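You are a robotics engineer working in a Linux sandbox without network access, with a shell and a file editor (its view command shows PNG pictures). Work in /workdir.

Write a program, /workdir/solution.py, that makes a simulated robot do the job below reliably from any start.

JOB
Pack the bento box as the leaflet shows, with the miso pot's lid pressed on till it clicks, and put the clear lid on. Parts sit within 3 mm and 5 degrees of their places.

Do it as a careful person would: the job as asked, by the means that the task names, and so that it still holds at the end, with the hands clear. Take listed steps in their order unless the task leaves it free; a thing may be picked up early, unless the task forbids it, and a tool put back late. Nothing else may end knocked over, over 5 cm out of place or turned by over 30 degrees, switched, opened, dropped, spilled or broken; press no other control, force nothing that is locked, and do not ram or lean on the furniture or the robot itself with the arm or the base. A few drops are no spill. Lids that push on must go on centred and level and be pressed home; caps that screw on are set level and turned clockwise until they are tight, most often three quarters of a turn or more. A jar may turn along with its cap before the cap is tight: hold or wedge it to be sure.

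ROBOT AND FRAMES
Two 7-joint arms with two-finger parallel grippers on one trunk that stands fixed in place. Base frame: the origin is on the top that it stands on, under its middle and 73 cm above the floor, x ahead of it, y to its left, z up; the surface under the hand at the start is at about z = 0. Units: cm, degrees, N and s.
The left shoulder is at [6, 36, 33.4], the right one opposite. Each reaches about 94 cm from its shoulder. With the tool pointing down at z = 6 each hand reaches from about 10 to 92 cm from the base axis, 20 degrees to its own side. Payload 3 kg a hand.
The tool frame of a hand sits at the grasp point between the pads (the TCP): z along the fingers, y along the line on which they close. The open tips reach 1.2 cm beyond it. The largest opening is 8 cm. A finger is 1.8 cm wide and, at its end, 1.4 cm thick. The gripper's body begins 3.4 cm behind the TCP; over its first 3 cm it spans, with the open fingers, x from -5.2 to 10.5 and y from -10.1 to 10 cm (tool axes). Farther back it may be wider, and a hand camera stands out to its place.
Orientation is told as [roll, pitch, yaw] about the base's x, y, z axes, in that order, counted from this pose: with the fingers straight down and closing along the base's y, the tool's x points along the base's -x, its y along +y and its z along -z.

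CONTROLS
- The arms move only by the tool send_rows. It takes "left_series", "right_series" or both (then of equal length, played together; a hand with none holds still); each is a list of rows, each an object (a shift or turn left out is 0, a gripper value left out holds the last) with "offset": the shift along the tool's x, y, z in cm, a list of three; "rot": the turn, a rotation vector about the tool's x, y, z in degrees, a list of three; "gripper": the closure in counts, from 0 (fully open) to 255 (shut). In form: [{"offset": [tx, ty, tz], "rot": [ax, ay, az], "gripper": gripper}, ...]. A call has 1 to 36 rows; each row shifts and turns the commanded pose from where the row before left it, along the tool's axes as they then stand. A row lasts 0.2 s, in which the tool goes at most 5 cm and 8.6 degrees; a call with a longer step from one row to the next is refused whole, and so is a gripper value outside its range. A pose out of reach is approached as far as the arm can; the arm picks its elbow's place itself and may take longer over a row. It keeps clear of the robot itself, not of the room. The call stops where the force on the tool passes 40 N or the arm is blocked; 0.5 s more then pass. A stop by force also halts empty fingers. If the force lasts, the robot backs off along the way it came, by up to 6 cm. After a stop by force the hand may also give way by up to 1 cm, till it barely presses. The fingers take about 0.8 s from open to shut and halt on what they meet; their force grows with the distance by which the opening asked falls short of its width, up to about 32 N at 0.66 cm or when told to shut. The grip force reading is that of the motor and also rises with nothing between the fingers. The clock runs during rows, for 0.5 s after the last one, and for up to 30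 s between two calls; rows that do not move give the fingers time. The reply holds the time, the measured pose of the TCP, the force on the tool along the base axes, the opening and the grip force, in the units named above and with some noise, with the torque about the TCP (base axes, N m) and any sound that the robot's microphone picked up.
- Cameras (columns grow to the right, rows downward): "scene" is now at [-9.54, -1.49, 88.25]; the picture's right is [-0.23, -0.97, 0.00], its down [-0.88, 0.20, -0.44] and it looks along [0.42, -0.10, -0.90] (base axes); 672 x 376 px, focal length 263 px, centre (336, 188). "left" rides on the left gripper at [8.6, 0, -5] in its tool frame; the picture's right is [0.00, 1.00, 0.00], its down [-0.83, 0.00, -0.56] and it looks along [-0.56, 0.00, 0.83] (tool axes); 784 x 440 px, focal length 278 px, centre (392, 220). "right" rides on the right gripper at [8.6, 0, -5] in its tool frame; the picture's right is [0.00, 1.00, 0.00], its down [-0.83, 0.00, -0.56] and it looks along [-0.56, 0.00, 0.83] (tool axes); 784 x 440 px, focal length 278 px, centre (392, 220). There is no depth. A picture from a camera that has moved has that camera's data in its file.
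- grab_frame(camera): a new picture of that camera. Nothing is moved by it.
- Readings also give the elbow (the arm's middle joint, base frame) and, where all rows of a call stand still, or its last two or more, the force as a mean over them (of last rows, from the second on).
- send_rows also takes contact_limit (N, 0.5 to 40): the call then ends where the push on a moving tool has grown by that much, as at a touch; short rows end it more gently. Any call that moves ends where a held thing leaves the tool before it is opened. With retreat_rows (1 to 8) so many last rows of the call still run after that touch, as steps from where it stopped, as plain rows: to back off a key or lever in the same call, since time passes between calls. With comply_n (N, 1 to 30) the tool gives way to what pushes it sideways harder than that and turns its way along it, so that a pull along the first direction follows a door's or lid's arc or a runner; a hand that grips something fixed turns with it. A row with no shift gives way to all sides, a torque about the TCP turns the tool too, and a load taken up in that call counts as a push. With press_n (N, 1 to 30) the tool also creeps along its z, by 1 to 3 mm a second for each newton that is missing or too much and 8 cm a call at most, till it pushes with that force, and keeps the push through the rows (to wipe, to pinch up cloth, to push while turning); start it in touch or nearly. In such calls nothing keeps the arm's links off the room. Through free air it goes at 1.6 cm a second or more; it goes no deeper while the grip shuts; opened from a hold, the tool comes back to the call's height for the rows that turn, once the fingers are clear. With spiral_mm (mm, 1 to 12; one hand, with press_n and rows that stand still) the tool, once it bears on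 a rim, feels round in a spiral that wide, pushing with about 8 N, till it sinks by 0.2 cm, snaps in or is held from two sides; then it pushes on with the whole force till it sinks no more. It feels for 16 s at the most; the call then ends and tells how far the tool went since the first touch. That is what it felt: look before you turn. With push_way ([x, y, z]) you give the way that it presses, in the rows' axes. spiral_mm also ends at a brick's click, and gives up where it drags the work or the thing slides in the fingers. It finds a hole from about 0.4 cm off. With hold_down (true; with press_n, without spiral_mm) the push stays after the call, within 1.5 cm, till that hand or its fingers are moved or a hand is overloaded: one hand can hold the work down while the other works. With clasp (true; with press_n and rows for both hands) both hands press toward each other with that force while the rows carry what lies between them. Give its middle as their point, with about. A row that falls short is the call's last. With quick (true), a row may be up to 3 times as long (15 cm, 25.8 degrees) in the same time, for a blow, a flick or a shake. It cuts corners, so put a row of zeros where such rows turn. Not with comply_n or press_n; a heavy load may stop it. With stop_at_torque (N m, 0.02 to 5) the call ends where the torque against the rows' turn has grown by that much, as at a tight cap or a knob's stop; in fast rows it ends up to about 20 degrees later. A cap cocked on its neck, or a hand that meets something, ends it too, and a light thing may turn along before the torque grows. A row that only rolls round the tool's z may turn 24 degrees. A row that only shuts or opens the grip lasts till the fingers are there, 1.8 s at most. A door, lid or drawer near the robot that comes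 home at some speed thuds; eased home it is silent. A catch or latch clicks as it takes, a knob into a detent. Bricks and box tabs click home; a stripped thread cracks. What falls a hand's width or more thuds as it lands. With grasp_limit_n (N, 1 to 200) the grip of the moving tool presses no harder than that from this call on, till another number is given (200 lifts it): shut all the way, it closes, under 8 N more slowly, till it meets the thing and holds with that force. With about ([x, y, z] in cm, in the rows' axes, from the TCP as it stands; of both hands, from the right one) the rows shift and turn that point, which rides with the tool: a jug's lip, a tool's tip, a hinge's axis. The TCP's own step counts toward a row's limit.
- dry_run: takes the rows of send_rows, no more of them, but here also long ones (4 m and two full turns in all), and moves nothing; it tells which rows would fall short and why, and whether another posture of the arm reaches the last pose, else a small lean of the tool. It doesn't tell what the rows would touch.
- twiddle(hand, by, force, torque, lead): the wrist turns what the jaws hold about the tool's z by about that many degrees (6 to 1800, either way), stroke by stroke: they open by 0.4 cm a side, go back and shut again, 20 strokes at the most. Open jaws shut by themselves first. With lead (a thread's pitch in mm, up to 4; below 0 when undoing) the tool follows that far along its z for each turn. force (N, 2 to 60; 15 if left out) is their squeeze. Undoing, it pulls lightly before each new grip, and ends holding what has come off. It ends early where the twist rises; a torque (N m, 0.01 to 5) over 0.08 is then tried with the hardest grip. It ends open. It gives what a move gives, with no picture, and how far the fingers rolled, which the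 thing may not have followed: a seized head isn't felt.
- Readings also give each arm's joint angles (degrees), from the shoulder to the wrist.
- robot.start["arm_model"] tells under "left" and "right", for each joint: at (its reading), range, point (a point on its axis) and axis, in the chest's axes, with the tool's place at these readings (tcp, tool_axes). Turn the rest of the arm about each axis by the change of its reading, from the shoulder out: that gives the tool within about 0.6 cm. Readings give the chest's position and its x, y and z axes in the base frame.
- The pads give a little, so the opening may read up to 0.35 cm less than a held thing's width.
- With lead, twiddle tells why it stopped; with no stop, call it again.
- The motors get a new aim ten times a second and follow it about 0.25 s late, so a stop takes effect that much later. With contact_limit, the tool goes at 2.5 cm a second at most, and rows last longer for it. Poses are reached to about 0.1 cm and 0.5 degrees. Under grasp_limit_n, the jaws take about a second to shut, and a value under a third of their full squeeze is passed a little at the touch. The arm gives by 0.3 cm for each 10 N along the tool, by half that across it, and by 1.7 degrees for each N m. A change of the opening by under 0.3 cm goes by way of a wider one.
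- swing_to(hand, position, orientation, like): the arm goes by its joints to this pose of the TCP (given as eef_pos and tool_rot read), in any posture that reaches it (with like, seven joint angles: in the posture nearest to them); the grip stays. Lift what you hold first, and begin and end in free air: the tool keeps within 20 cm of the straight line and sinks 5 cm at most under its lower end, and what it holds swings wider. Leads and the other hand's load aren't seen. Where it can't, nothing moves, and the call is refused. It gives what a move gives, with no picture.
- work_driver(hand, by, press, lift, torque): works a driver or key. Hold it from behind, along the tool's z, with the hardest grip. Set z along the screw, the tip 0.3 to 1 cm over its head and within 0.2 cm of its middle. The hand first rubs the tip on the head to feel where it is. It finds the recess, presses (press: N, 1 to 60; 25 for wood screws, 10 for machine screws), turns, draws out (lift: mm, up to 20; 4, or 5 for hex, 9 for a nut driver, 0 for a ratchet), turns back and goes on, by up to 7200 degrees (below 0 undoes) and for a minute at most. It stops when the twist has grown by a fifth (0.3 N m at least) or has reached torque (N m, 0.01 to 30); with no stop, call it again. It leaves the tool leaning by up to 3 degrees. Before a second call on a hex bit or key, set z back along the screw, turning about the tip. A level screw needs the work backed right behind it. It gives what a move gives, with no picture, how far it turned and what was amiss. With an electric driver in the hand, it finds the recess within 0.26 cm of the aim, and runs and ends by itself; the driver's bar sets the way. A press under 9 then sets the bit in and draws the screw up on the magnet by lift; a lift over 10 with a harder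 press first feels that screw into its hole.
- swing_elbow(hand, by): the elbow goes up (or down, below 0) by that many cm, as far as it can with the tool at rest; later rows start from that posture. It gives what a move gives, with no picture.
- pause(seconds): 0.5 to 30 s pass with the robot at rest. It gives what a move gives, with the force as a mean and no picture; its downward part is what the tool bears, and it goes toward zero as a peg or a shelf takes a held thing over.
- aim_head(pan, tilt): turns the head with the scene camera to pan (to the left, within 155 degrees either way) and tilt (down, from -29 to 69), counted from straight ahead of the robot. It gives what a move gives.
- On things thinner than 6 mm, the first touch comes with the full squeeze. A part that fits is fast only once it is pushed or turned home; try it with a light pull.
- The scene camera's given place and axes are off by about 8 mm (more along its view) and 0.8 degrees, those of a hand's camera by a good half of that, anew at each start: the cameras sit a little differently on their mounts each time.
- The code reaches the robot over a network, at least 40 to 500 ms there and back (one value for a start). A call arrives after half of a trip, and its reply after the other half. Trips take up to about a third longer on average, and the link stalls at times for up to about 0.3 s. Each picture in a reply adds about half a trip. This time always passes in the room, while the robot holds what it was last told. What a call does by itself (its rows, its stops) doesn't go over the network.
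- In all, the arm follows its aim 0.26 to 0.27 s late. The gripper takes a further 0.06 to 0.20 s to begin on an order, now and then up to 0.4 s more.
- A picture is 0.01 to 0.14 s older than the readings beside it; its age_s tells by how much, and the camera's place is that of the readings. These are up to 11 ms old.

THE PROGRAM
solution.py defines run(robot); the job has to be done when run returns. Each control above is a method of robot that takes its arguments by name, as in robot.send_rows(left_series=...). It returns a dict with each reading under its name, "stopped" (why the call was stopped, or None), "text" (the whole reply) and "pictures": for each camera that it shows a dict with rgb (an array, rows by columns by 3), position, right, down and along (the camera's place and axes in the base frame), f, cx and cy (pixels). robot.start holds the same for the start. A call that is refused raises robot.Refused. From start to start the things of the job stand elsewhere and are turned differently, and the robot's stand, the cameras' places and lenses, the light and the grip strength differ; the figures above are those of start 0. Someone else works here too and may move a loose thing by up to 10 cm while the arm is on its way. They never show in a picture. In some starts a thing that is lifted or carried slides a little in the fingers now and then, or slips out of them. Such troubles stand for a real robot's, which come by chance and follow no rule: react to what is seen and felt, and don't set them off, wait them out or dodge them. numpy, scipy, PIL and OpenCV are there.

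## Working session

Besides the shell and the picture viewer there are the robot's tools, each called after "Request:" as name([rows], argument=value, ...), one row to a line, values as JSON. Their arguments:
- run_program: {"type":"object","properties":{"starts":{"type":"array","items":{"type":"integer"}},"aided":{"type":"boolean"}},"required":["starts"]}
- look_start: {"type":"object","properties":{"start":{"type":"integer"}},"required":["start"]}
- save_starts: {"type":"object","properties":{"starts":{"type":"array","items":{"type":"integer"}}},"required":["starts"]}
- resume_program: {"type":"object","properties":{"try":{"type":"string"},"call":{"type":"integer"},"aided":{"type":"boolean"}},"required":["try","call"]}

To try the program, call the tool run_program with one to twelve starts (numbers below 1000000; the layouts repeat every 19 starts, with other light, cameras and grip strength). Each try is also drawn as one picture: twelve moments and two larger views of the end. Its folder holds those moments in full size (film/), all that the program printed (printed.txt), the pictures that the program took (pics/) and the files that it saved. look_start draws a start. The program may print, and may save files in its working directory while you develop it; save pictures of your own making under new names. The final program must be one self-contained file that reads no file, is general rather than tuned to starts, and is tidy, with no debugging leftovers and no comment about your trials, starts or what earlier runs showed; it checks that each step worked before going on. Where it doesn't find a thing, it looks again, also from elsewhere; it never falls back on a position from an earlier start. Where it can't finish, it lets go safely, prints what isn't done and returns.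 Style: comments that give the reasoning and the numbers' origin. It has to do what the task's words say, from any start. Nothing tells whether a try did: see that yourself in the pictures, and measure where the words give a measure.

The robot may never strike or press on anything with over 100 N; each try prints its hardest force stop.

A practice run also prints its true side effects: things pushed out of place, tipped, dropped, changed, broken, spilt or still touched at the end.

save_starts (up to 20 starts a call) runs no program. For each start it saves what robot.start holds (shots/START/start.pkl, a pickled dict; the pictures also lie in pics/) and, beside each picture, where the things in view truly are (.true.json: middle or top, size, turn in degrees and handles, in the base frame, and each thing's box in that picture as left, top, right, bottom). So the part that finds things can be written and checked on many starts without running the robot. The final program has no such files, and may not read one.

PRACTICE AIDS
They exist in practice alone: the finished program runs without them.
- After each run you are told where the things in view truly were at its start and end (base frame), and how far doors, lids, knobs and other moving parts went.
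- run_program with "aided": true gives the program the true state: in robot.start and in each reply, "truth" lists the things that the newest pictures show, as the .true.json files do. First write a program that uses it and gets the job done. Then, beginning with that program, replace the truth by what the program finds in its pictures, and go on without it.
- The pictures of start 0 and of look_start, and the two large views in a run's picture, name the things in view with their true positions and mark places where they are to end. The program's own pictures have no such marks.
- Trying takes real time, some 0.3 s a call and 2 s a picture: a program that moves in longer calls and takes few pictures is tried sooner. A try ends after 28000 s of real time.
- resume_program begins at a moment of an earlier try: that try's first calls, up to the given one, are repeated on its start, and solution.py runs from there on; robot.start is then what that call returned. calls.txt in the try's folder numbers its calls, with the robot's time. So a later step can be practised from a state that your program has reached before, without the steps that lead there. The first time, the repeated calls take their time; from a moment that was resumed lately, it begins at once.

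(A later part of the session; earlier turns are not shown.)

```bash
cd /workdir; sed -n 521,1000p src/30_job.py
```

```text
        super().__init__(robot)
        self.origin = None     # the grip by which the load was taken up
        self.capped = False    # whether the pot's lid has clicked
        self.corrections = 0   # how often a packed thing has been touched again
        self.shaken = False    # whether what is packed has to be looked over
        self.misses = []       # the tool's poses in grips that have failed

    def grips(self, arm, thing, pitches, deepest):
        """Ways for this arm to grip a thing from above, clear of all else."""
        part, pose = thing.part, thing.pose
        obstacles = self.obstacles(thing)
        if part is CLEAR_LID:
            turns = {turn: (6.0, 1.2)[turn % 180 == 0] for turn in (0, 90, 180, 270)}
        elif part.period == 180:
            turns = {turn: part.size[turn % 180 == 0] for turn in (0, 90, 180, 270)}
        else:
            turns = {turn: part.size[1] for turn in range(0, 360, 15)}
        # In the box there may be room only for a shallower or narrower grip, or one a little aside.
        tight = covers(BOX, self.box, pose)
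        bites = np.arange(deepest, 0.24, -0.15)[:9 if tight else 1]
        spares = (2.0,) if part is CLEAR_LID else (1.4, 0.8, 0.45)
        shifts = (0, 0.1, -0.1, 0.2, -0.2) if tight else (0,)

        def fitting(bite, pitch, offset, turn):
            width, height = turns[turn], part.size[2] - bite + TIP * np.cos(np.radians(pitch))
            tool = np.r_[compose(pose, np.array([offset, 0, height, turn])), pitch, 0]
            tool[:2] += heading(tool[3]) * 0.8 * np.sin(np.radians(pitch))
            tool[3] = arm.yaw_for(tool, tool[3])
            if width < 7 and min(arm.ease(tool), arm.ease(raised(tool, TRAVEL + 1)), arm.base_gap(tool) - 9.5) >= 0:
                for spare, shift in product(spares, shifts):
                    shifted = tool + np.r_[shift * heading(tool[3] + 90), 0, 0, 0, 0]
                    if clearance(shifted, width + spare, obstacles, width) > 0.11:
                        return Grip(arm, shifted, width, width + spare, 30 * abs(offset))
            return None
        # Near the leaflet, the hand may have room only towards one end of a divider.
        for way in product(pitches, (0, -3, 3, -6, 6) if part in DIVIDERS else (0,), turns):
            if fitting(bites[-1], *way):
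                yield next(filter(None, (fitting(bite, *way) for bite in bites)))

    def puts(self, grip, thing, goal):
        """Poses of the tool that set the thing at `goal`, the fingers closing across the box."""
        part, held = thing.part, relative(grip.tool[:4], thing.pose)
        if part.period == 0:
            yaws = [goal[3] + held[3], goal[3] + held[3] + 180]
        elif part is CLEAR_LID or part in DIVIDERS or abs(wrap(held[3], 180)) < 1:
            yaws = [goal[3], goal[3] + 180][:360 // part.period]
        else:
            yaws = []
        if part is OMELETTE and yaws:
            yaws = [thing.pose[3] + wrap(goal[3] - thing.pose[3], 180)]
        for yaw in yaws:
            tool = tool_to_put(np.append(goal[:3], yaw), held, grip.tool)
            tool[3] = grip.arm.yaw_for(tool, tool[3])
            yield tool

    def any_grips(self, arm, thing):
        """Ways for this arm to grip a thing however it lies.

        The hand can lean by -33 to 50 degrees, and roll by 23, before its body is as low as its tips.
        """
        part, obstacles, ground = thing.part, self.obstacles(thing), surface(thing.part, thing.pose)[:, 2].min()
        obstacles = obstacles[np.hypot(*(obstacles - thing.middle)[:, :2].T) < part.size[0] / 2 + 13]
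        angles, widths, points = zip(*holds(part))
        turns = (attitude(thing.pose) * Rotation.from_euler('ZXY', angles, degrees=True)).as_euler('ZYX', degrees=True)

        def gap(tool, width, opening):
            """The least clearance on the way in; below 0 if the tips would meet the ground first."""
            least = clearance(tool, opening, obstacles, width)
            if least < 0.11 or lowest_tip(tool, opening) < ground - 0.1:
                return -1
            return min(least, *(clearance(drawn_back(tool, by), opening, obstacles, width) for by in (1.5, 3)))
        for turn, width, point in zip(turns, widths, points):
            if not (-34 < turn[1] < 51 and abs(turn[2]) < 23):
                continue
            tool = np.r_[placed(thing.pose, point), turn]
            tool[3] = arm.yaw_for(tool, tool[3])
            if min(arm.ease(tool), arm.base_gap(tool) - 9.5) < 0:
                continue
            for flaw, depth, aside in purchases(thing, tool):
                deep = np.r_[placed(tool, [-aside, 0, TIP - depth]), tool[3:]]
                if gap(deep, width, width + 0.6) > 0.11:
                    least, opening = max((gap(deep, width, width + spare) + 0.01 * spare, width + spare)
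                                         for spare in (1.6, 1.0, 0.6))
                    flaw += 2 * abs(tool[5]) + 4 * abs(point[0]) + 40 * (0.5 - least)
                    yield Grip(arm, deep, width, opening, flaw + RANDOM.uniform(0, 10), True)
                    break

    def resting_puts(self, grip, thing, spots):
        """(grip, put) for setting a thing down at each spot, square to the box and as upright as may be.

        Let go within 35 degrees of upright, it drops onto its foot; from upside down it takes two goes.
        """
        part, arm, obstacles = thing.part, grip.arm, self.obstacles(thing)
        held = relative(grip.tool, thing.pose)
        leaning = righting_lean(held)
        for spot, turn in product(spots, range(0, 360, 180 if part.large else 45)):
            askew = abs(wrap(turn, part.period)) if part.period else 0
            for share in (1, 0.9, 0.8, 0.5):
                put = leaning * share
                put[3] = arm.yaw_for(spot, spot[3] + turn - compose(put, held)[3])
                end = compose(put, held)
                lowest = min(surface(part, end)[:, 2].min(), lowest_tip(put, grip.opening))
                put[:3] = spot[:3] - np.append(middle_of(part, end)[:2], lowest)
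                if clearance(put, grip.opening, obstacles) > 0.3:
                    flaw = 6 * max(tilt(end) - 12, 0) + 1.5 * askew + apart(spot, spots[0])
                    yield grip._replace(flaw=grip.flaw + flaw), put
                    break

    def effort(self, grip, put):
        """How awkward a grip and its put are; infinite if out of reach, or if the grip has failed twice."""
        arm, tool = grip.arm, grip.tool
        ease = min(arm.ease(pose) for pose in (tool, put, raised(put, max(put[2], TRAVEL + 1))))
        misses = sum(apart(miss, tool) < 1.2 and abs(wrap(miss[3] - tool[3], 180)) < 20 for miss in self.misses)
        if ease < 0 or misses > 1:
            return np.inf
        return (grip.flaw + 150 * misses + 60 * (arm.side == 'left') + 2 * abs(tool[4]) - 30 * (grip.opening - grip.width)
                + 60 * max(0, 2 - ease) + 30 * max(0, 11.5 - arm.base_gap(tool))
                + 0.2 * abs(put[3] - tool[3]) + 0.2 * abs(put[3] - 90 * arm.sign))

    def choose(self, options):
        """The easiest of the (grip, put) options that the robot confirms to be in reach."""
        ranked = sorted(((self.effort(*option), k) for k, option in enumerate(options)))
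        for cost, k in ranked[:20]:
            grip, put = options[k]
            if cost < np.inf:
                arm = grip.arm
                self.use(arm)
                if arm.can_follow(*arm.route(arm.aim, grip.tool), *arm.route(grip.tool, put)):
                    return grip, put
                note('   no', arm.side, grip.tool, put, arm.base_gap(grip.tool))  # DEV
        return None

    def direct_ways(self, thing, goal):
        """Each (grip, put) that takes an upright thing straight to `goal`."""
        part = thing.part
        pitches = (0, 15, 25, 33, 40) if part is CLEAR_LID else (0,)
        # The fingers don't fit into a cup, and a fall of over 2 mm rolls the lumpy meatball
        # over. So it is held as high as will do: 1.2 mm higher, it would work its way out.
        bite = 1.24 if part is MEATBALL and not thing.fallen else part.bite
        return ((grip, put) for arm in self.arms.values() for grip in self.grips(arm, thing, pitches, bite)
                for put in self.puts(grip, thing, goal))

    def fetching_ways(self, thing):
        """Each grip's best (grip, put) to a free spot from which there is a roomy way into the box."""
        part, grips = thing.part, []
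        goal = compose(self.box, np.array(dict(LEAFLET)[part]))

        def promise(grip):
            held = relative(grip.tool, thing.pose)
            return self.effort(grip, grip.tool) + 6 * max(tilt(compose(righting_lean(held), held)) - 12, 0)

        def roomy(spot):
            return any(grip.opening > grip.width + 1.3 and self.effort(grip, put) < np.inf
                       for grip, put in self.direct_ways(Thing(part, spot), goal))
        for arm in self.arms.values():
            usual = [] if thing.tumbled else self.grips(arm, thing, (0, -10, -18, -25, -31, 15, 30, 40), part.bite)
            usual = [grip for grip in usual if promise(grip) < np.inf]
            grips += sorted(usual or self.any_grips(arm, thing), key=promise)[:14]
        if part is CLEAR_LID:
            spots = [] if thing.home is None else [thing.home]
        else:
            spots = list(islice(filter(roomy, self.free_spots(thing)[::4]), 8)) if grips else []
        return [way for grip in grips
                for way in sorted(self.resting_puts(grip, thing, spots), key=lambda way: self.effort(*way))[:1]]

    def hover(self, tool, grip):
        if self.arm.travel(raised(tool, max(tool[2] + HOVER, 7.2)), opening=grip.opening):
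            return True
        self.arm.lift_elbow(0)
        return False

    def sight(self, thing, grip):
        """Brings the hand over a thing. Gives the grip's pose, or None if the thing has moved."""
        part, planned = thing.part, thing.pose.copy()

        def tool():
            return tool_to_put(thing.pose, relative(grip.tool[:4], planned), grip.tool)

        def unmoved(within):
            return (thing in self.things and not thing.tumbled
                    and apart(thing.pose, planned) < within and abs(thing.pose[3] - planned[3]) < 10)
        # A long thing, or one in the box, shows well only from above; the close
        # look then just has to tell that nothing has moved since.
        large, boxed = part.large, covers(BOX, self.box, planned)
        seen = True
        if part in DIVIDERS:
            seen = self.see_divider(thing)
        elif large:
            seen = self.see(self.look_from(*planned[:2], 24, wrap(planned[3] + 90, 180)), thing)
        elif boxed:
            seen = self.inspect(thing)
        if seen and unmoved(1.0):
            if not self.hover(tool(), grip):
                return None
            view = self.look()
            if not boxed and (large or not self.see(view, thing)):
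                # A look too slanting to measure by may still show the outline where it was.
                pose, agreement = fit(view, part, thing.pose, reach=0.3)
                note('   hover', relative(thing.pose, pose), agreement)  # DEV
                aside = abs(relative(thing.pose, pose)[1]) if large else apart(thing.pose, pose)
                seen = agreement > 0.25 and aside < 0.35
        if not seen:
            # It may be just where it was, and only hidden from close by.
            self.find(thing)
            seen = not large and unmoved(0.4) and self.hover(tool(), grip)
        return tool() if seen and unmoved(1.0) else None

    def close_on(self, thing, grip, tool, above):
        """Comes down from `above` and shuts the fingers. Tells whether they hold the thing."""
        arm, part = self.arm, thing.part
        if abs(arm.opening - grip.opening) > 0.12:
            arm.open_to(grip.opening)
        # A tumbled thing is known less well, and the tips may meet the ground first.
        slack = 0.35 * grip.odd
        # Held above its middle, a ball would be squeezed out by over 3 N.
        shallow = part in BALLS and lowest_tip(tool, 0) > thing.middle[2] + 0.3
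        if (arm.feel_to(above) and arm.trim(above, 0.05 if covers(BOX, self.box, tool) else 0.12)
                and any(arm.feel_to(tool) or arm.at[2] < tool[2] + 0.2 + slack for _ in range(2))):
            arm.trim(tool, 0.15, 0.05 if part is MEATBALL else 0.12)
            arm.shut(2.5 if shallow else part.force)
            note('   shut', arm.at - tool, arm.opening)  # DEV
            # The pads give, so the opening reads up to 0.35 less than the width.
            arm.holding = max(grip.width - 0.5 - slack, 0.15) < arm.opening < grip.width + 0.25 + slack
        self.origin = grip._replace(tool=arm.at.copy())
        if not arm.holding:
            note('   MISSED', arm.at - tool, arm.opening, DEV.mark(self, 'missed'))  # DEV
            self.misses.append(tool)
            arm.open_to(grip.opening)
            arm.rise()
            self.find(thing)
        return arm.holding

    def take(self, thing, grip):
        """Grips a thing. Gives its pose in the tool's frame, or None if it has to be planned anew."""
        arm, part = self.arm, thing.part
        if grip.odd:
            above = drawn_back(grip.tool, 3.0)
            taken = self.hover(above - [0, 0, 2, 0, 0, 0], grip) and self.close_on(thing, grip, grip.tool, above)
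            return relative(arm.at, thing.pose) if taken else None
        tool = self.sight(thing, grip)
        if tool is None:
            return None
        # In the box the fingers first have to pass between wall and divider.
        above = RIM + TIP + 0.2 if covers(BOX, self.box, tool) else thing.pose[2] + part.size[2] + TIP + 0.5
        if not self.close_on(thing, grip, tool, raised(tool, above)):
            return None
        # The fingers have centred and squared it; along them it is where it was seen.
        held = relative(arm.at[:4], thing.pose)
        held[1] = 0
        if part.period == 180:
            held[3] -= wrap(held[3], 90)
        if part is CLEAR_LID:
            self.draw_out(thing)
            self.origin.tool[:2] = arm.at[:2]
        thing.pose = compose(self.origin.tool[:4], held)
        thing.home = thing.pose.copy()
        return held

    def draw_out(self, thing):
        """An arm's base bulges to 10 cm from its axis, and would catch the edge of what lies under it."""
        arm, edge = self.arm, wall_points(thing.part, thing.pose)[:, :2]
        away = min((point - shoulder[:2] for point in edge for shoulder in SHOULDERS.values()), key=np.linalg.norm)
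        if np.linalg.norm(away) < 10.7:
            shift = heading(bearing(away)) * 10.7 - away
            arm.move(raised(arm.aim, arm.aim[2] + 0.3), arm.aim + np.r_[shift, 0.3, 0, 0, 0], step=0.4)

    def hangs_level(self, held):
        """Whether the clear lid is seen to hang level. Sets its height and turn in `held` to those seen."""
        tool = self.arm.at[:4]
        pose, agreement = fit(self.look(), CLEAR_LID, compose(tool, held), (0, 1, 2, 3), 0.5, strict=False)
        note('   hangs', relative(tool, pose) - held, agreement, DEV.slide(self.arm, CLEAR_LID, held))  # DEV
        if agreement > 0.3:
            held[2:] = relative(tool, pose)[2:]
        return agreement > 0.3

    def lift(self, height):
        """Raises the load gently and straight up, so that it doesn't swing in the light grip."""
        arm = self.arm
        return arm.move(raised(arm.aim, height), step=0.5) and arm.holding

    def carry(self, part, held, place, put):
        """Carries the load over its place in the box, wherever that is by then.

        Gives the tool's pose that sets it down, or None if it did not get there.
        """
        arm = self.arm
        height = RIM + (4.0 if part is CLEAR_LID else 1.3) - held[2]
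        if not self.lift(height) or part is CLEAR_LID and not self.hangs_level(held):
            return None
        for fresh in (False, True):
            tool = tool_to_put(compose(self.box, place), held, put)
            if not (arm.travel(raised(tool, height), height, step=1.5) and arm.holding):
                return None
            if part is CLEAR_LID:
                # The box can't be measured through it.
                return tool_to_put(compose(self.box, place), held, put) if self.hangs_level(held) else None
            if fresh or self.box_still(self.look()):
                note('   carried', arm.opening, None if fresh else DEV.slide(arm, part, held))  # DEV
                return tool
            self.locate_box()

    def bring(self, thing, place):
        """One attempt to bring a thing to its place in the box. Tells whether it was put there."""
        part, goal = thing.part, compose(self.box, place)
        if thing.tumbled and part in DIVIDERS:
            held, put = self.rescue(thing, goal)
        else:
            choice = None if thing.tumbled else self.choose(list(self.direct_ways(thing, goal)))
            if not choice:
                note('BRING', part.name, thing.pose, self.arm.side, 'fetch')  # DEV
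                self.set_aside(thing)
                return False
            grip, put = choice
            note('BRING', part.name, thing.pose, grip.arm.side, grip.tool, '%.2f' % grip.opening, 'put', put)  # DEV
            held = self.take(thing, grip)
        if held is None:
            return False
        arm = self.arm
        # The plan has settled which way round the thing goes in.
        turn = put[3] + held[3] - goal[3]
        place = place + [0, 0, 0, turn - (wrap(turn, part.period) if part.period else 0)]
        # It stays level if the hand keeps the pitch at which it really gripped.
        put[4] = arm.at[4]
        # A divider that doesn't go in may have slid along the fingers.
        for slide in (0, 0.4, -0.4, 0) if part in DIVIDERS else (0,) if part is CLEAR_LID else (0, 0):
            tool = self.carry(part, held + [slide, 0, 0, 0], place, put)
            if tool is not None and self.put_in(part, tool):
                thing.pose = compose(self.box, place)
                return True
            if tool is None or not arm.holding:
                break
            note('   BLOCKED', arm.at - tool, DEV.mark(self, 'blocked'))  # DEV
            arm.move(raised(arm.aim, tool[2] - place[2] + RIM + 1.5), step=2.0)
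            if part is not CLEAR_LID:
                self.locate_box()
        self.recover(thing)
        return False

    def recover(self, thing):
        """After a carry that failed: puts the load back if it is still held, and finds out where it is."""
        arm, self.shaken = self.arm, True
        if arm.holding:
            self.put_back()
        else:
            note('   LOST', arm.at, arm.opening, DEV.mark(self, 'lost'))  # DEV
            self.misses += [self.origin.tool] * self.origin.odd
            thing.pose, thing.fallen = np.r_[arm.at[:2], 0, 0], True
            arm.rise()
        if thing.fallen:
            self.find(thing)
        else:
            self.locate_box()

    def set_aside(self, *things):
        """One attempt to bring to a free spot one of these things, which have strayed or which no upright hand gets."""
        if not any(self.fetch(thing) for thing in things):
            self.make_room(things[RANDOM.integers(len(things))])

    def fetch(self, thing):
        """Takes a thing to where it can be gripped as usual. Tells whether there was a way to try."""
        choice = self.choose(self.fetching_ways(thing))
        if not choice:
            return False
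        (grip, put), arm, height = choice, self.arm, 13 if thing.part.large else TRAVEL + 1
        end = compose(put, relative(grip.tool, thing.pose))
        note('RIGHTING', thing.part.name, arm.side, grip.tool, '%.2f' % grip.opening, 'put', put, 'end tilt %.0f' % tilt(end))  # DEV
        self.shaken |= covers(BOX, self.box, thing.middle)
        if self.take(thing, grip) is not None:
            thing.place = None
            if not (self.lift(max(height, arm.aim[2] + 3)) and arm.travel(raised(put, height), step=1.5)
                    and self.set_down(put, 0)):
                self.recover(thing)
                return True
            # What was in the way of a grip may be gone now.
            self.misses.clear()
            thing.pose = end if grip.odd else end[:4]
            if grip.odd:
                thing.fallen = True
                self.find(thing)
        return True

    def stacks(self):
        """What has been set in or on its seat, and those seats."""
        return {top: seat for top, (seat, _) in SEATS.items() if self.packed(top) or top is POT_LID and self.capped}

    def pile(self, thing):
        """A thing, and the seat that goes along with it."""
        return [thing, self.seat(thing.part)] if thing.part in self.stacks() and self.seat(thing.part) else [thing]

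    def neighbours(self, thing):
        """The small things (of a pile, the upper) that may be in the fingers' way to this one, the nearest first."""
        body, compartment = surface(thing.part, thing.pose), relative(self.box, thing.pose)[:2]
        gaps = {other: min(cdist(surface(each.part, each.pose), body).min() for each in self.pile(other))
                for other in self.things if not (other is thing or other.part.large or other.part in self.stacks().values())
                and (min(relative(self.box, other.pose)[:2] * compartment) > 0 or not covers(BOX, self.box, thing.middle))}
        return sorted((other for other in gaps if gaps[other] < 2.5), key=gaps.get)

    @staticmethod
    def tops(thing):
        """Points at which the shut tips can press on a thing."""
        part, middle, body = thing.part, thing.middle, surface(thing.part, thing.pose)
        if part is CLEAR_LID:
            # Its handle may be out of reach under an arm; anywhere else on its top will do.
            return placed(thing.pose, list(product((-9, 0, 9), (-6.5, 6.5), [1.3])))
        if part in CUPS and tilt(thing.pose) < 15:
            return placed(thing.pose, [[0, 0, CUP_FLOOR]])
        spots = middle + attitude(thing.pose).apply([[x, 0, 0] for x in ((0, -4, 4) if part.large else (0,))])
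        return [np.append(spot[:2], body[np.hypot(*(body - spot)[:, :2].T) < 2.6, 2].max(initial=spot[2] + 0.2))
                for spot in spots]

    def drags(self, thing, mover):
        """Each (grip, put) in which the shut tips press on `mover` and slide it, to give `thing` more room."""
        pile, own = self.pile(mover), mover is thing
        body, obstacles = surface(thing.part, thing.pose), self.obstacles(*pile)
        fixed, moved = self.obstacles(thing, *pile), np.vstack([surface(each.part, each.pose) for each in pile])

        def crowding(shift):
            """Other things near by count, and so does an arm's base, which keeps the hands off within 20 cm."""
            beside = fixed - shift if own else np.vstack([fixed, moved + shift])
            gaps = cdist(body[:, :2], beside[beside[:, 2] > body[:, 2].min() + 0.3, :2]).min(1, initial=9)
            spot = thing.middle + own * shift
            return (np.log(np.exp(-gaps).mean() + 0.01) + 0.05 * apart(spot, MEETING)
                    + 0.5 * sum(max(0, 20 - apart(spot, base)) for base in SHOULDERS.values()))

        def jammed(shift):
            return sum(inside(each.part, each.pose, obstacles - shift, -0.3).sum() for each in pile)
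        shifts = [np.append(length * heading(turn), 0) for length in (1.2, 2.2) for turn in range(0, 360, 20)]
        # Chance has a say, so that what does not help is not tried for ever.
        losses = [crowding(shift) + 0.3 * (jammed(shift) > jammed(0 * shift)) + RANDOM.uniform(0, 0.1) for shift in shifts]
        for k in np.argsort(losses)[:12]:
            loss = losses[k] - crowding(0 * shifts[k])
            for arm, top, turn, lead, lean in product(self.arms.values(), self.tops(mover), range(0, 360, 45),
                                                      (0, 0.55) if mover.part not in (*CUPS, CLEAR_LID) else (0,), (0, -20)):
                tool = tool_to_touch(top + lead * shifts[k] / np.linalg.norm(shifts[k]),
                                     [arm.yaw_for(top, self.box[3] + turn), lean, 0])
                put = tool + np.r_[shifts[k], 0, 0, 0]
                if all(arm.base_gap(pose) > 9.5 and clearance(pose, 0, obstacles) > 0.11 for pose in (tool, put)):
                    yield Grip(arm, tool, 0, 0, 200 * loss + 30 * lead), put

    def drag(self, thing):
        """Slides a thing or a neighbour, to make room. Tells whether there was a way to try."""
        movers = {mover: list(self.drags(thing, mover)) for mover in (thing, *self.neighbours(thing))}
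        choice = self.choose([way for ways in movers.values() for way in ways])
        if not choice:
            return False
        (arm, tool, *_), put = choice
        mover = next(mover for mover, ways in movers.items() if any(put is way[1] for way in ways))
        note('   DRAG', mover.part.name, mover.middle, tool, put[:2] - tool[:2], choice[0].flaw)  # DEV
        if (arm.travel(raised(tool, max(TRAVEL, tool[2] + 2)), opening=0)
                and self.stroke(tool, put[:4] - tool[:4], 1.0)):
            self.misses.clear()
            for each in self.pile(mover):
                each.pose[:2] += (put[:2] - tool[:2]) / 2
        else:
            self.misses.append(tool)
        if mover.tumbled and mover is not thing:
            self.find(mover)
        thing.fallen = True
        self.find(thing)
        return True

    def line_up(self, thing):
        """Nudges a thing to its compartment's middle line, where the fingers fit. Tells whether it was off it."""
        x, y, _, turn = relative(self.box, thing.pose)[:4]
        place = np.array([x, np.copysign(4.5, y), FLOOR, 0 if thing.part.period == 180 else turn])
        off = (covers(BOX, self.box, thing.pose) and thing.part not in BALLS and self.within_nudge(thing, place)
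               and max(np.divide(self.offset(thing, place), (0.2, 4))) > 1)
        if off:
            self.nudge(thing, place)
            self.inspect(thing)
        return off

    def make_room(self, thing):
        """No hand gets at this thing: it is slid aside, or a neighbour is taken or slid away."""
        self.shaken |= covers(BOX, self.box, thing.middle)
        singles = [other for other in self.neighbours(thing) if len(self.pile(other)) == 1]
        means = [(self.line_up, thing), *product((self.fetch, self.line_up), singles)]
        # What does not help must not be all that is ever tried.
        means.insert(RANDOM.choice([0, len(means)], p=[0.3, 0.7]), (self.drag, thing))
        handled = next((what for how, what in means if how(what)), None)
```

```bash
cd /workdir; sed -n 1001,1470p src/30_job.py
```

```text
        if handled is None:
            self.misses.clear()
        if handled is not thing:
            self.find(thing)

    def rescue(self, thing, goal):
        """Gets a fallen divider into the usual grip. Gives its pose in the tool's frame and the put, or two Nones.

        One that lies flat can only be gripped across its width, so the other hand takes it over.
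        """
        part, options = thing.part, []
        for arm in self.arms.values():
            for grip in self.any_grips(arm, thing):
                held = relative(grip.tool, thing.pose)
                if tilt(held) < 45:
                    options += [(grip, put) for put in self.slot_puts(arm, held[:4], goal)]
                else:
                    options += [(grip, self.meeting(arm, part, held))]
        choice = self.choose(options)
        if not choice:
            self.make_room(thing)
            return None, None
        grip, put = choice
        note('BRING', part.name, thing.pose, grip.arm.side, grip.tool, '%.2f' % grip.opening, 'put', put, 'rescue')  # DEV
        standing = tilt(relative(grip.tool, thing.pose)) < 45
        if not standing:
            # The other hand will need its camera set.
            self.use(self.other)
            self.use(grip.arm)
        held, arm = self.take(thing, grip), self.arm
        if held is None:
            return None, None
        # The fingers have centred and squared it.
        held[3:] -= wrap(held[3:], 90)
        held[1] -= middle_of(part, held)[1]
        if self.lift(max(14, arm.aim[2] + 5)):
            if standing and arm.move(arm.aim * [1, 1, 1, 1, 0, 0]) and arm.holding:
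                return held[:4], put
            held = None if standing else self.hand_over(part, held, put)
            if held is not None:
                return held, max(self.slot_puts(self.arm, held, goal), key=self.arm.ease)
        self.recover(thing)
        return None, None

    @staticmethod
    def slot_puts(arm, held, goal):
        for turn in (0, 180):
            put = tool_to_put(goal + [0, 0, 0, turn], held, np.zeros(6))
            put[3] = arm.yaw_for(put, put[3])
            yield put

    @staticmethod
    def meeting(arm, part, held):
        """The tool's pose that holds a divider out with its top edge towards the other arm; each hand rolls half way."""
        roll = arm.sign * tilt(held) / 2
        tool = max((np.r_[0, 0, 0, 0, 0, roll], np.r_[0, 0, 0, 180 * arm.sign, 0, -roll]),
                   key=lambda tool: arm.sign * frame(compose(tool, held))[1, 2])
        tool[:3] = MEETING - middle_of(part, compose(tool, held))
        return tool

    def hand_over(self, part, held, meeting):
        """Passes a divider to the other hand. Gives its pose in that hand's frame, or None."""
        giver, taker = self.arm, self.other
        # It is turned only there, where its ends are clear of the leaflet.
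        for pose in np.linspace(np.r_[meeting[:3], giver.aim[3:]], meeting, 3):
            if not giver.move(pose, step=1.5):
                return None
            giver.lift_elbow()
        if not (giver.trim(meeting) and giver.holding):
            return None
        divider, behind = compose(giver.at, held), part.size[2] - part.bite + TIP
        tool = min((compose(divider, np.array([0, 0, behind, turn])) for turn in (0, 180)), key=lambda tool: abs(tool[3]))
        if (taker.move(drawn_back(tool, 12), drawn_back(tool, 3), opening=2.4) and taker.trim(drawn_back(tool, 3))
                and taker.feel_to(tool) and taker.trim(tool)):
            taker.shut(part.force)
            taker.holding = 0.15 < taker.opening < 0.65
        note('   HAND OVER', taker.at - tool, taker.opening, taker.force, giver.at - meeting)  # DEV
        held = relative(taker.at, divider)
        leaver = giver if taker.holding else taker
        leaver.open_to(leaver.opening + 1.6)
        leaver.move(drawn_back(leaver.aim, 8), step=1.5)
        leaver.park()
        if leaver is taker:
            return None
        self.arm = taker
        self.origin = Grip(taker, np.r_[self.origin.tool[:2], behind, taker.yaw_for(self.origin.tool, self.origin.tool[3]), 0, 0], 0, 0)
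        if not (taker.move(taker.aim * [1, 1, 1, 1, 0, 0]) and taker.holding):
            return None
        return np.array([held[0], 0, held[2], held[3] - wrap(held[3], 180)])

    def put_in(self, part, tool):
        """Lowers the load into its place and lets go. Keeps hold of it if it is blocked."""
        if part in DIVIDERS:
            return self.slot_in(part, tool)
        if part is POT_LID and not self.capped:
            return self.cap(tool)
        if part is CLEAR_LID:
            return self.cover(tool)
        if part in BALLS:
            # The tips have to stay clear of the cup's rim, or they would drag it as they open.
            return self.set_down(tool, max(CUP_RIM + TIP + 0.07 - tool[2], 0), level=0.05)
        return self.set_down(tool, part.drop)

    def release(self, by=None):
        """Opens no wider than there is room for in the box, and lifts the hand clear."""
        arm = self.arm
        arm.open_to(arm.opening + (by or (0.44 if arm.opening > 4 else 0.8)))
        arm.rise()

    def set_down(self, tool, drop, level=0.12):
        arm = self.arm
        low, near = raised(tool, tool[2] + drop), raised(tool, tool[2] + drop + 0.4)
        if arm.feel_to(near) and arm.trim(near, 0.1) and arm.feel_to(low, step=0.25):
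            arm.trim(low, 0.06, level)
        note('   down', arm.at - tool)  # DEV
        # A thing that has slid down in the fingers lands early; what
        # else it could come down on is at least 2 cm higher.
        if not arm.holding or arm.at[2] > near[2] + 0.4:
            return False
        self.release()
        return True

    def put_back(self):
        """Sets the load down where it was taken from."""
        arm, tool = self.arm, self.origin.tool
        note('   PUT BACK')  # DEV
        arm.travel(raised(tool, TRAVEL + 1), step=3.0)
        arm.feel_to(raised(tool, tool[2] + 3))
        arm.trim(raised(tool, tool[2] + 3))
        arm.feel_to(tool)
        self.release()

    def press(self, spot, top, force):
        """Presses on a top with the shut finger tips. Gives how much too high they found it."""
        arm = self.arm
        tool = tool_to_touch(np.append(spot[:2], top), arm.aim[3:])
        arm.move(raised(tool, arm.aim[2]), opening=0)
        arm.shut(200)
        arm.feel_to(raised(tool, tool[2] - 0.6), 3, 0.3)
        arm.feel_to(raised(tool, tool[2] - 1.6), force, 0.2)
        excess = arm.at[2] - tool[2]
        note('   pressed', excess)  # DEV
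        arm.rise()
        return excess

    def slot_in(self, part, tool):
        """A divider has only 1 mm of play at each end, so it goes in one end first.

        That end is dipped below the rim and slid against the wall, which nudges the light
        box along; the other end then has all the play. The gap between the ribs is felt for.
        """
        arm = self.arm
        along, across = (np.append(heading(tool[3] + turn), 0) for turn in (0, 90))
        corner = np.append(self.box[:2], FLOOR) + part.size[0] / 2 * along

        def pose(slide, height, tilt=0.0, aside=0.0):
            tilted = swung(tool, corner, tilt * across)
            tilted[:3] += slide * along + aside * across + [0, 0, height - FLOOR]
            return tilted

        def reach(goal):
            # A push of over 3 N on an end would turn the divider in the fingers.
            free = arm.feel_to(goal, 2.2, 0.3) or arm.feel_to(goal, 2.2, 0.3)
            note('   slot', free, (arm.at - goal)[:3] @ np.array([along, across, [0, 0, 1]]).T, '%.2f' % (arm.at - goal)[3])  # DEV
            return arm.holding and abs(arm.at[2] - goal[2]) < 0.25
        above, dipped = pose(-0.27, RIM + 0.9, 4), RIM - 0.4
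        if not (reach(above) and arm.trim(above, 0.05) and reach(pose(-0.27, dipped, 4))
                and reach(pose(0.22, dipped, 4)) and reach(pose(0.22, dipped))):
            return False
        # The short one is held right above the long one, which the finger tips must not reach.
        lowest = FLOOR if part is LONG_DIVIDER else FLOOR + part.bite + 0.15
        for aside in (0, 0.1, -0.1, 0.2, -0.2):
            note('   aside', aside)  # DEV
            if aside:
                reach(pose(0.14, dipped + 0.1, 0, aside))
                arm.trim(pose(0.14, dipped + 0.1, 0, aside), 0.05)
            if reach(pose(0.14, lowest + 0.7, 0, aside)):
                arm.feel_to(pose(0.14, lowest, 0, aside), 2.2, 0.3)
                self.release()
                middle = arm.at[:3] + along * ((corner - arm.at[:3]) @ along - part.size[0] / 2)
                if self.press(middle, FLOOR + part.size[2], 6) > 0.3:
                    raise Trouble(f'the {part.name} has jammed')
                return True
        return False

    def cap(self, tool):
        """Presses the pot's lid on, and keeps hold of it till it has clicked.

        It drops over the neck within 1 mm, and under 12 N mostly draws the light pot in from 3 mm.
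        """
        arm, pot = self.arm, self.seat(POT_LID)
        clicks, height = arm.clicks, arm.aim[2]
        for radius, turn in ((0, 0), *product((0.15, 0.3), (0, 180, 90, 270))):
            # The pot shows just below the lid; a try that failed may have moved it.
            seen, agreement = fit(self.look(load=1.5), POT, pot.pose, (0, 1))
            note('   pot', seen - pot.pose, agreement, DEV.error(POT, seen))  # DEV
            if agreement > 0.6:
                tool[:2] += seen[:2] - pot.pose[:2]
                pot.pose = seen
            above = tool + np.r_[radius * heading(tool[3] + turn), 1.3, 0, 0, 0]
            if not (arm.feel_to(above) and arm.trim(above, 0.05) and arm.holding):
                return False
            arm.feel_to(raised(above, tool[2] - 0.3), 2, 0.15)
            note('   lid touch', radius, turn, arm.at - tool, arm.clicks)  # DEV
            arm.feel_to(raised(above, tool[2] - 1.0), 12 + 20 * radius, 0.15)
            if arm.clicks > clicks:
                self.capped = True
                self.release()
                return True
            arm.move(raised(arm.aim, height), step=1.0)
        return False

    def cover(self, tool):
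        """The clear lid has about 1 mm of play each way, so it goes on one corner first.

        That corner is hooked over the box's from outside and drawn in, which squares the
        light box in it; the other two sides then have all the play as they come down.
        """
        arm = self.arm
        along, across = (np.append(heading(self.box[3] + turn), 0) for turn in (0, 90))
        corner = placed(self.box, [-12.3, 9.3, COVERED])

        def pose(out, height, end=0.0, side=0.0):
            """`end` and `side` are tilts; 2.5 and 3.2 degrees lift the far skirts by 1 cm."""
            tilted = swung(tool, corner, -end * across - side * along)
            tilted[:3] += out * (across - along) + [0, 0, height - COVERED]
            return tilted
        above = pose(0.45, RIM + 0.6, 2.5, 3.2)
        if not (arm.feel_to(above) and arm.trim(above, 0.08)):
            return False
        # It keeps drawing as it levels out, or the joints' slip of 1 mm would use up the play.
        for stage in ((0.45, RIM - 0.5, 2.5, 3.2), (-0.3, RIM - 0.5, 2.5, 3.2), (-0.42, RIM - 0.5, 2.5),
                      (-0.54, RIM - 0.5), (-0.58, COVERED + 0.2), (-0.5, COVERED - 0.1)):
            free = arm.feel_to(pose(*stage), 5, 0.15)
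            note('   cover', stage, free, arm.at - pose(*stage), arm.force)  # DEV
            if not arm.holding or arm.at[2] > max(pose(*stage)[2], tool[2] + 0.1) + 0.3:
                return False
        home = arm.at.copy()
        self.release(2.0)
        # With one side still on the rim, the handle would stand 0.5 higher.
        excess = self.press(self.box[:2] + home[:2] - tool[:2], COVERED + CLEAR_LID.size[2], 12)
        if excess > 0.25:
            arm.move(raised(home, arm.aim[2]), opening=self.origin.opening)
            arm.feel_to(raised(home, home[2] + excess))
            arm.shut(CLEAR_LID.force)
            arm.holding = arm.opening > 0.5
        return abs(excess) <= 0.25

    def reach_over(self, spot, level, opening, turn):
        """Brings the fingers over a spot in the box; they close across it, turned by `turn`.

        Gives the pose that has their tips at `level`, or None if they did not get there.
        """
        def pose(arm):
            yaw = arm.yaw_for(spot, self.box[3] + 90 + 90 * arm.sign) + turn
            return np.r_[spot[:2], level + TIP, yaw, 0, 0]
        self.use(min(self.arms.values(),
                     key=lambda arm: (arm.ease(raised(pose(arm), TRAVEL)) < 0, arm is not self.arm)))
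        self.corrections += 1
        tool = pose(self.arm)
        return tool if self.arm.travel(raised(tool, TRAVEL), opening=opening) else None

    def stroke(self, tool, shift, doubt):
        """Presses on a top that the tips meet within `doubt` of this pose, and drags it by `shift`.

        Tells whether they found it.
        """
        arm, near = self.arm, raised(tool, tool[2] + doubt)
        touched = (arm.feel_to(near) and arm.trim(near, 0.08)
                   and not arm.feel_to(raised(tool, tool[2] - doubt), 2, 0.15))
        if touched:
            arm.drag(np.r_[shift, 0, 0], 3)
        note('' if touched else '   NO NUDGE', arm.at - tool)  # DEV
        arm.rise()
        return touched

    def mid_compartment(self, cup):
        """Whether a cup is near enough to its compartment's middle line for fingers that are 3.9 open."""
        return abs(abs(relative(self.box, cup.pose)[1]) - 4.5) < 0.7

    def nudge(self, thing, place):
        """Sets right a thing that is a little off by sliding it.

        There is hardly room to grip it again, and the pads hold better than the lacquer does.
        """
        part, goal = thing.part, compose(self.box, place)
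        turn = wrap(goal[3] - thing.pose[3], part.period) if part.period else 0.0
        note('   NUDGE', part.name, relative(self.box, goal)[:2] - relative(self.box, thing.pose)[:2], '%.1f' % turn)  # DEV
        # A cup is pressed on both sides of its rim; with no room for that, on its floor.
        by_rim = part in CUPS and self.mid_compartment(thing)
        level = place[2] + (CUP_FLOOR if part in CUPS and not by_rim else part.size[2])
        tool = self.reach_over(thing.pose, level, 3.9 * by_rim, -turn / 2)
        if tool is not None and self.stroke(tool, np.r_[goal[:2] - thing.pose[:2], 0, turn], 0.45):
            thing.pose = np.r_[goal[:3], thing.pose[3] + turn]

    def shift_ball(self, thing, goal, turn):
        """A ball only rocks when its top is dragged, so it is pinched just above its cup's rim.

        That is above its middle, where more than 3 N would squeeze it out of the fingers.
        """
        note('   PINCH', thing.part.name, relative(self.box, goal)[:2] - relative(self.box, thing.pose)[:2], turn)  # DEV
        tool, arm = self.reach_over(thing.pose, CUP_RIM + 0.07, 3.9, turn), self.arm
        if tool is not None and arm.feel_to(near := raised(tool, tool[2] + 0.45)) and arm.trim(near, 0.08):
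            arm.feel_to(tool, 2, 0.15)
            arm.trim(tool, 0.12, 0.05)
            arm.shut(2.5)
            # The fingers have centred it; along them it is where it was seen.
            along = heading(arm.at[3])
            first = arm.opening  # DEV
            end = np.r_[goal[:2] - along * ((thing.pose[:2] - arm.at[:2]) @ along), arm.at[2:]]
            # It is lifted, or it would take its cup along.
            aim, height = arm.aim + end - arm.at, arm.aim[2] + 0.35
            arm.move(raised(arm.aim, height), raised(aim, height), raised(aim, height), aim, step=0.15, contact_limit=2)
            arm.trim(end, 0.1)
            note('   pinched', first, arm.opening, arm.at - end)  # DEV
            arm.open_to(3.9)
            thing.pose = np.append(goal[:2], thing.pose[2:])
        arm.rise()

    def offset(self, thing, place):
        """How far (cm, degrees) a thing is known to be from a place in the box."""
        offset, period = relative(self.box, thing.pose) - place, thing.part.period
        return np.hypot(*offset[:2]), abs(wrap(offset[3], period)) if period else 0.0

    def within_nudge(self, thing, place):
        part = thing.part
        if thing.tumbled or part in (*DIVIDERS, CLEAR_LID, POT) or part is POT_LID and not self.capped:
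            return False
        shift, turn = self.offset(thing, place)
        return (shift < (2.6 if part in CUPS + BALLS else 1.5) and abs(thing.pose[2] - place[2]) < 0.3
                and (turn < 30 or part is SUSHI))

    def settle(self, thing, place, demand=0.6):
        """Nudges a thing till it is seen within the share `demand` of 3 mm and 5 degrees of its place."""
        part = thing.part
        # Ribs hold the dividers and the rim holds the clear lid; touch has shown them to be home.
        if part in DIVIDERS or part is CLEAR_LID:
            self.locate_box() if part in DIVIDERS else self.look_down_on(self.box, 28, CAMERA_DOWN)  # DEV
            note('RESULT', part.name, 'true', DEV.result(part, thing.pose, place, self.box))  # DEV
            return True
        # The pictures are good to 0.5 mm and a nudge to 1 mm; the demand eases with each try.
        for attempt, share in enumerate(np.linspace(max(demand, 0.72 * (part in BALLS)), 0.9, 8)):
            if not self.inspect(thing):
                self.find(thing)
                return False
            shift, turn = self.offset(thing, place)
            note('RESULT', part.name, (relative(self.box, thing.pose) - place)[:2], '%.2f %.1f' % (shift, turn), 'true', DEV.result(part, thing.pose, place, self.box))  # DEV
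            if not (self.within_nudge(thing, place) or part is POT):
                return False
            if part in BALLS:
                if self.settle_ball(thing, place, 0.3 * share, attempt):
                    return True
            elif part is POT:
                # The fingers keep off the open pot: it is set right by its lid.
                return shift < 0.7
            elif max(shift / 0.3, turn / 5) < share:
                return True
            else:
                self.nudge(thing, place)
        return False

    def settle_ball(self, ball, place, limit, attempt):
        """Tells whether a ball and its cup are within `limit` of their place and of each other.

        If not, the ball is set into the cup's middle, or the cup is nudged with the ball in it.
        """
        cup = self.seat(ball.part)
        between = relative(self.box, ball.pose) - relative(self.box, cup.pose)
        note('RESULT', cup.part.name, (relative(self.box, cup.pose) - place)[:2], 'd', between[:2], 'true', DEV.result(cup.part, cup.pose, cup.place, self.box))  # DEV
        if not self.mid_compartment(cup):
            # The ball takes its cup along once it has rolled to the cup's wall.
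            self.nudge(ball, place - 0.3 * (relative(self.box, cup.pose) - place) * [1, 1, 0, 0])
        # The meatball may keep rolling onto another of its lumps; the two then share what is left.
        elif apart(ball.pose, cup.pose) > (limit if attempt < 4 else 1.6 * limit):
            self.shift_ball(ball, cup.pose, (0, 25, -25)[attempt % 3])
        elif max(self.offset(each, place)[0] for each in (ball, cup)) > limit:
            self.nudge(cup, cup.place - between * [0.5, 0.5, 0, 0])
            ball.pose = compose(self.box, place + between * [0.5, 0.5, 0, 0])
        else:
            return True
        return False

    def review(self):
        """Looks the packed food over, till none of it has had to be touched or one has to be packed again."""
        # A filled cup is looked at with its ball, the capped pot by its lid.
        food = [thing for thing in self.things
                if thing.place is not None and thing.part not in (*DIVIDERS, *self.stacks().values())]
        for demand in (0.68, 0.76, 0.84, 0.9):
            note('REVIEW')  # DEV
            before = self.corrections
            for thing in food:
                if not self.settle(thing, thing.place, demand):
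                    thing.place = None
                    return
            if self.corrections == before:
                break
        self.locate_box()
        self.shaken = False

    def pending(self):
        """The leaflet's steps that are not done, as (part, place)."""
        done = [(thing.part, tuple(thing.place)) for thing in self.things if thing.place is not None]
        return [(part, np.array(place, float)) for part, place in LEAFLET if (part, place) not in done]

    def advance(self):
        """Has a go at the first step not done; after a mishap, clears the box of strays and looks it over."""
        self.arm.lift_elbow()
        part, place = self.pending()[0]
        loose = [thing for thing in self.things if thing.place is None]
        thing = min((thing for thing in loose if thing.part is part),
                    key=lambda thing: apart(thing.pose, compose(self.box, place)))
        nearly = self.within_nudge(thing, place)
        if self.shaken:
            strays = [each for each in loose if (each.tumbled or covers(BOX, self.box, each.pose))
                      and not (each is thing and nearly or each.part in DIVIDERS or each.part is POT_LID and self.capped)]
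            if strays:
                self.set_aside(*sorted(strays, key=lambda stray: -stray.middle[2]))
            else:
                self.review()
            return
        aim = place
        if part in BALLS or part is POT_LID and not self.capped:
            # It goes to where its seat really is.
            aim = np.r_[relative(self.box, self.seat(part).pose)[:2], place[2:]]
        if (nearly or self.bring(thing, aim)) and self.settle(thing, place):
            thing.place = place
            # All is looked over before the clear lid goes on.
            self.shaken = len(self.pending()) == 1
        else:
            self.shaken |= covers(BOX, self.box, thing.middle)

    def pack(self):
        self.use(self.arms['right'])
        self.find_box()
        self.calibrate()
        self.find_leaflet()
        self.survey()
        for left in reversed(range(len(LEAFLET))):
            for _ in range(30):
                self.advance()
                if len(self.pending()) == left:
                    break
            else:
                raise Trouble(f'the {self.pending()[0][0].name} could not be packed')

    def withdraw(self):
        if self.arm and self.arm.holding:
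            self.put_back()
        for arm in self.arms.values():
            arm.park()


def run(robot):
    robot = DEV.wrap(robot)  # DEV
    packer = Packer(robot)
    for stage in (packer.pack, packer.withdraw):
        try:
            stage()
        except Exception as trouble:   # whatever it is, the hands still have to let go and leave
            note(traceback.format_exc())  # DEV
            print(f'Stopped: {trouble}.')
    if packer.pending():
        print(f'Not done: {", ".join(part.name for part, _ in packer.pending())}.')
```

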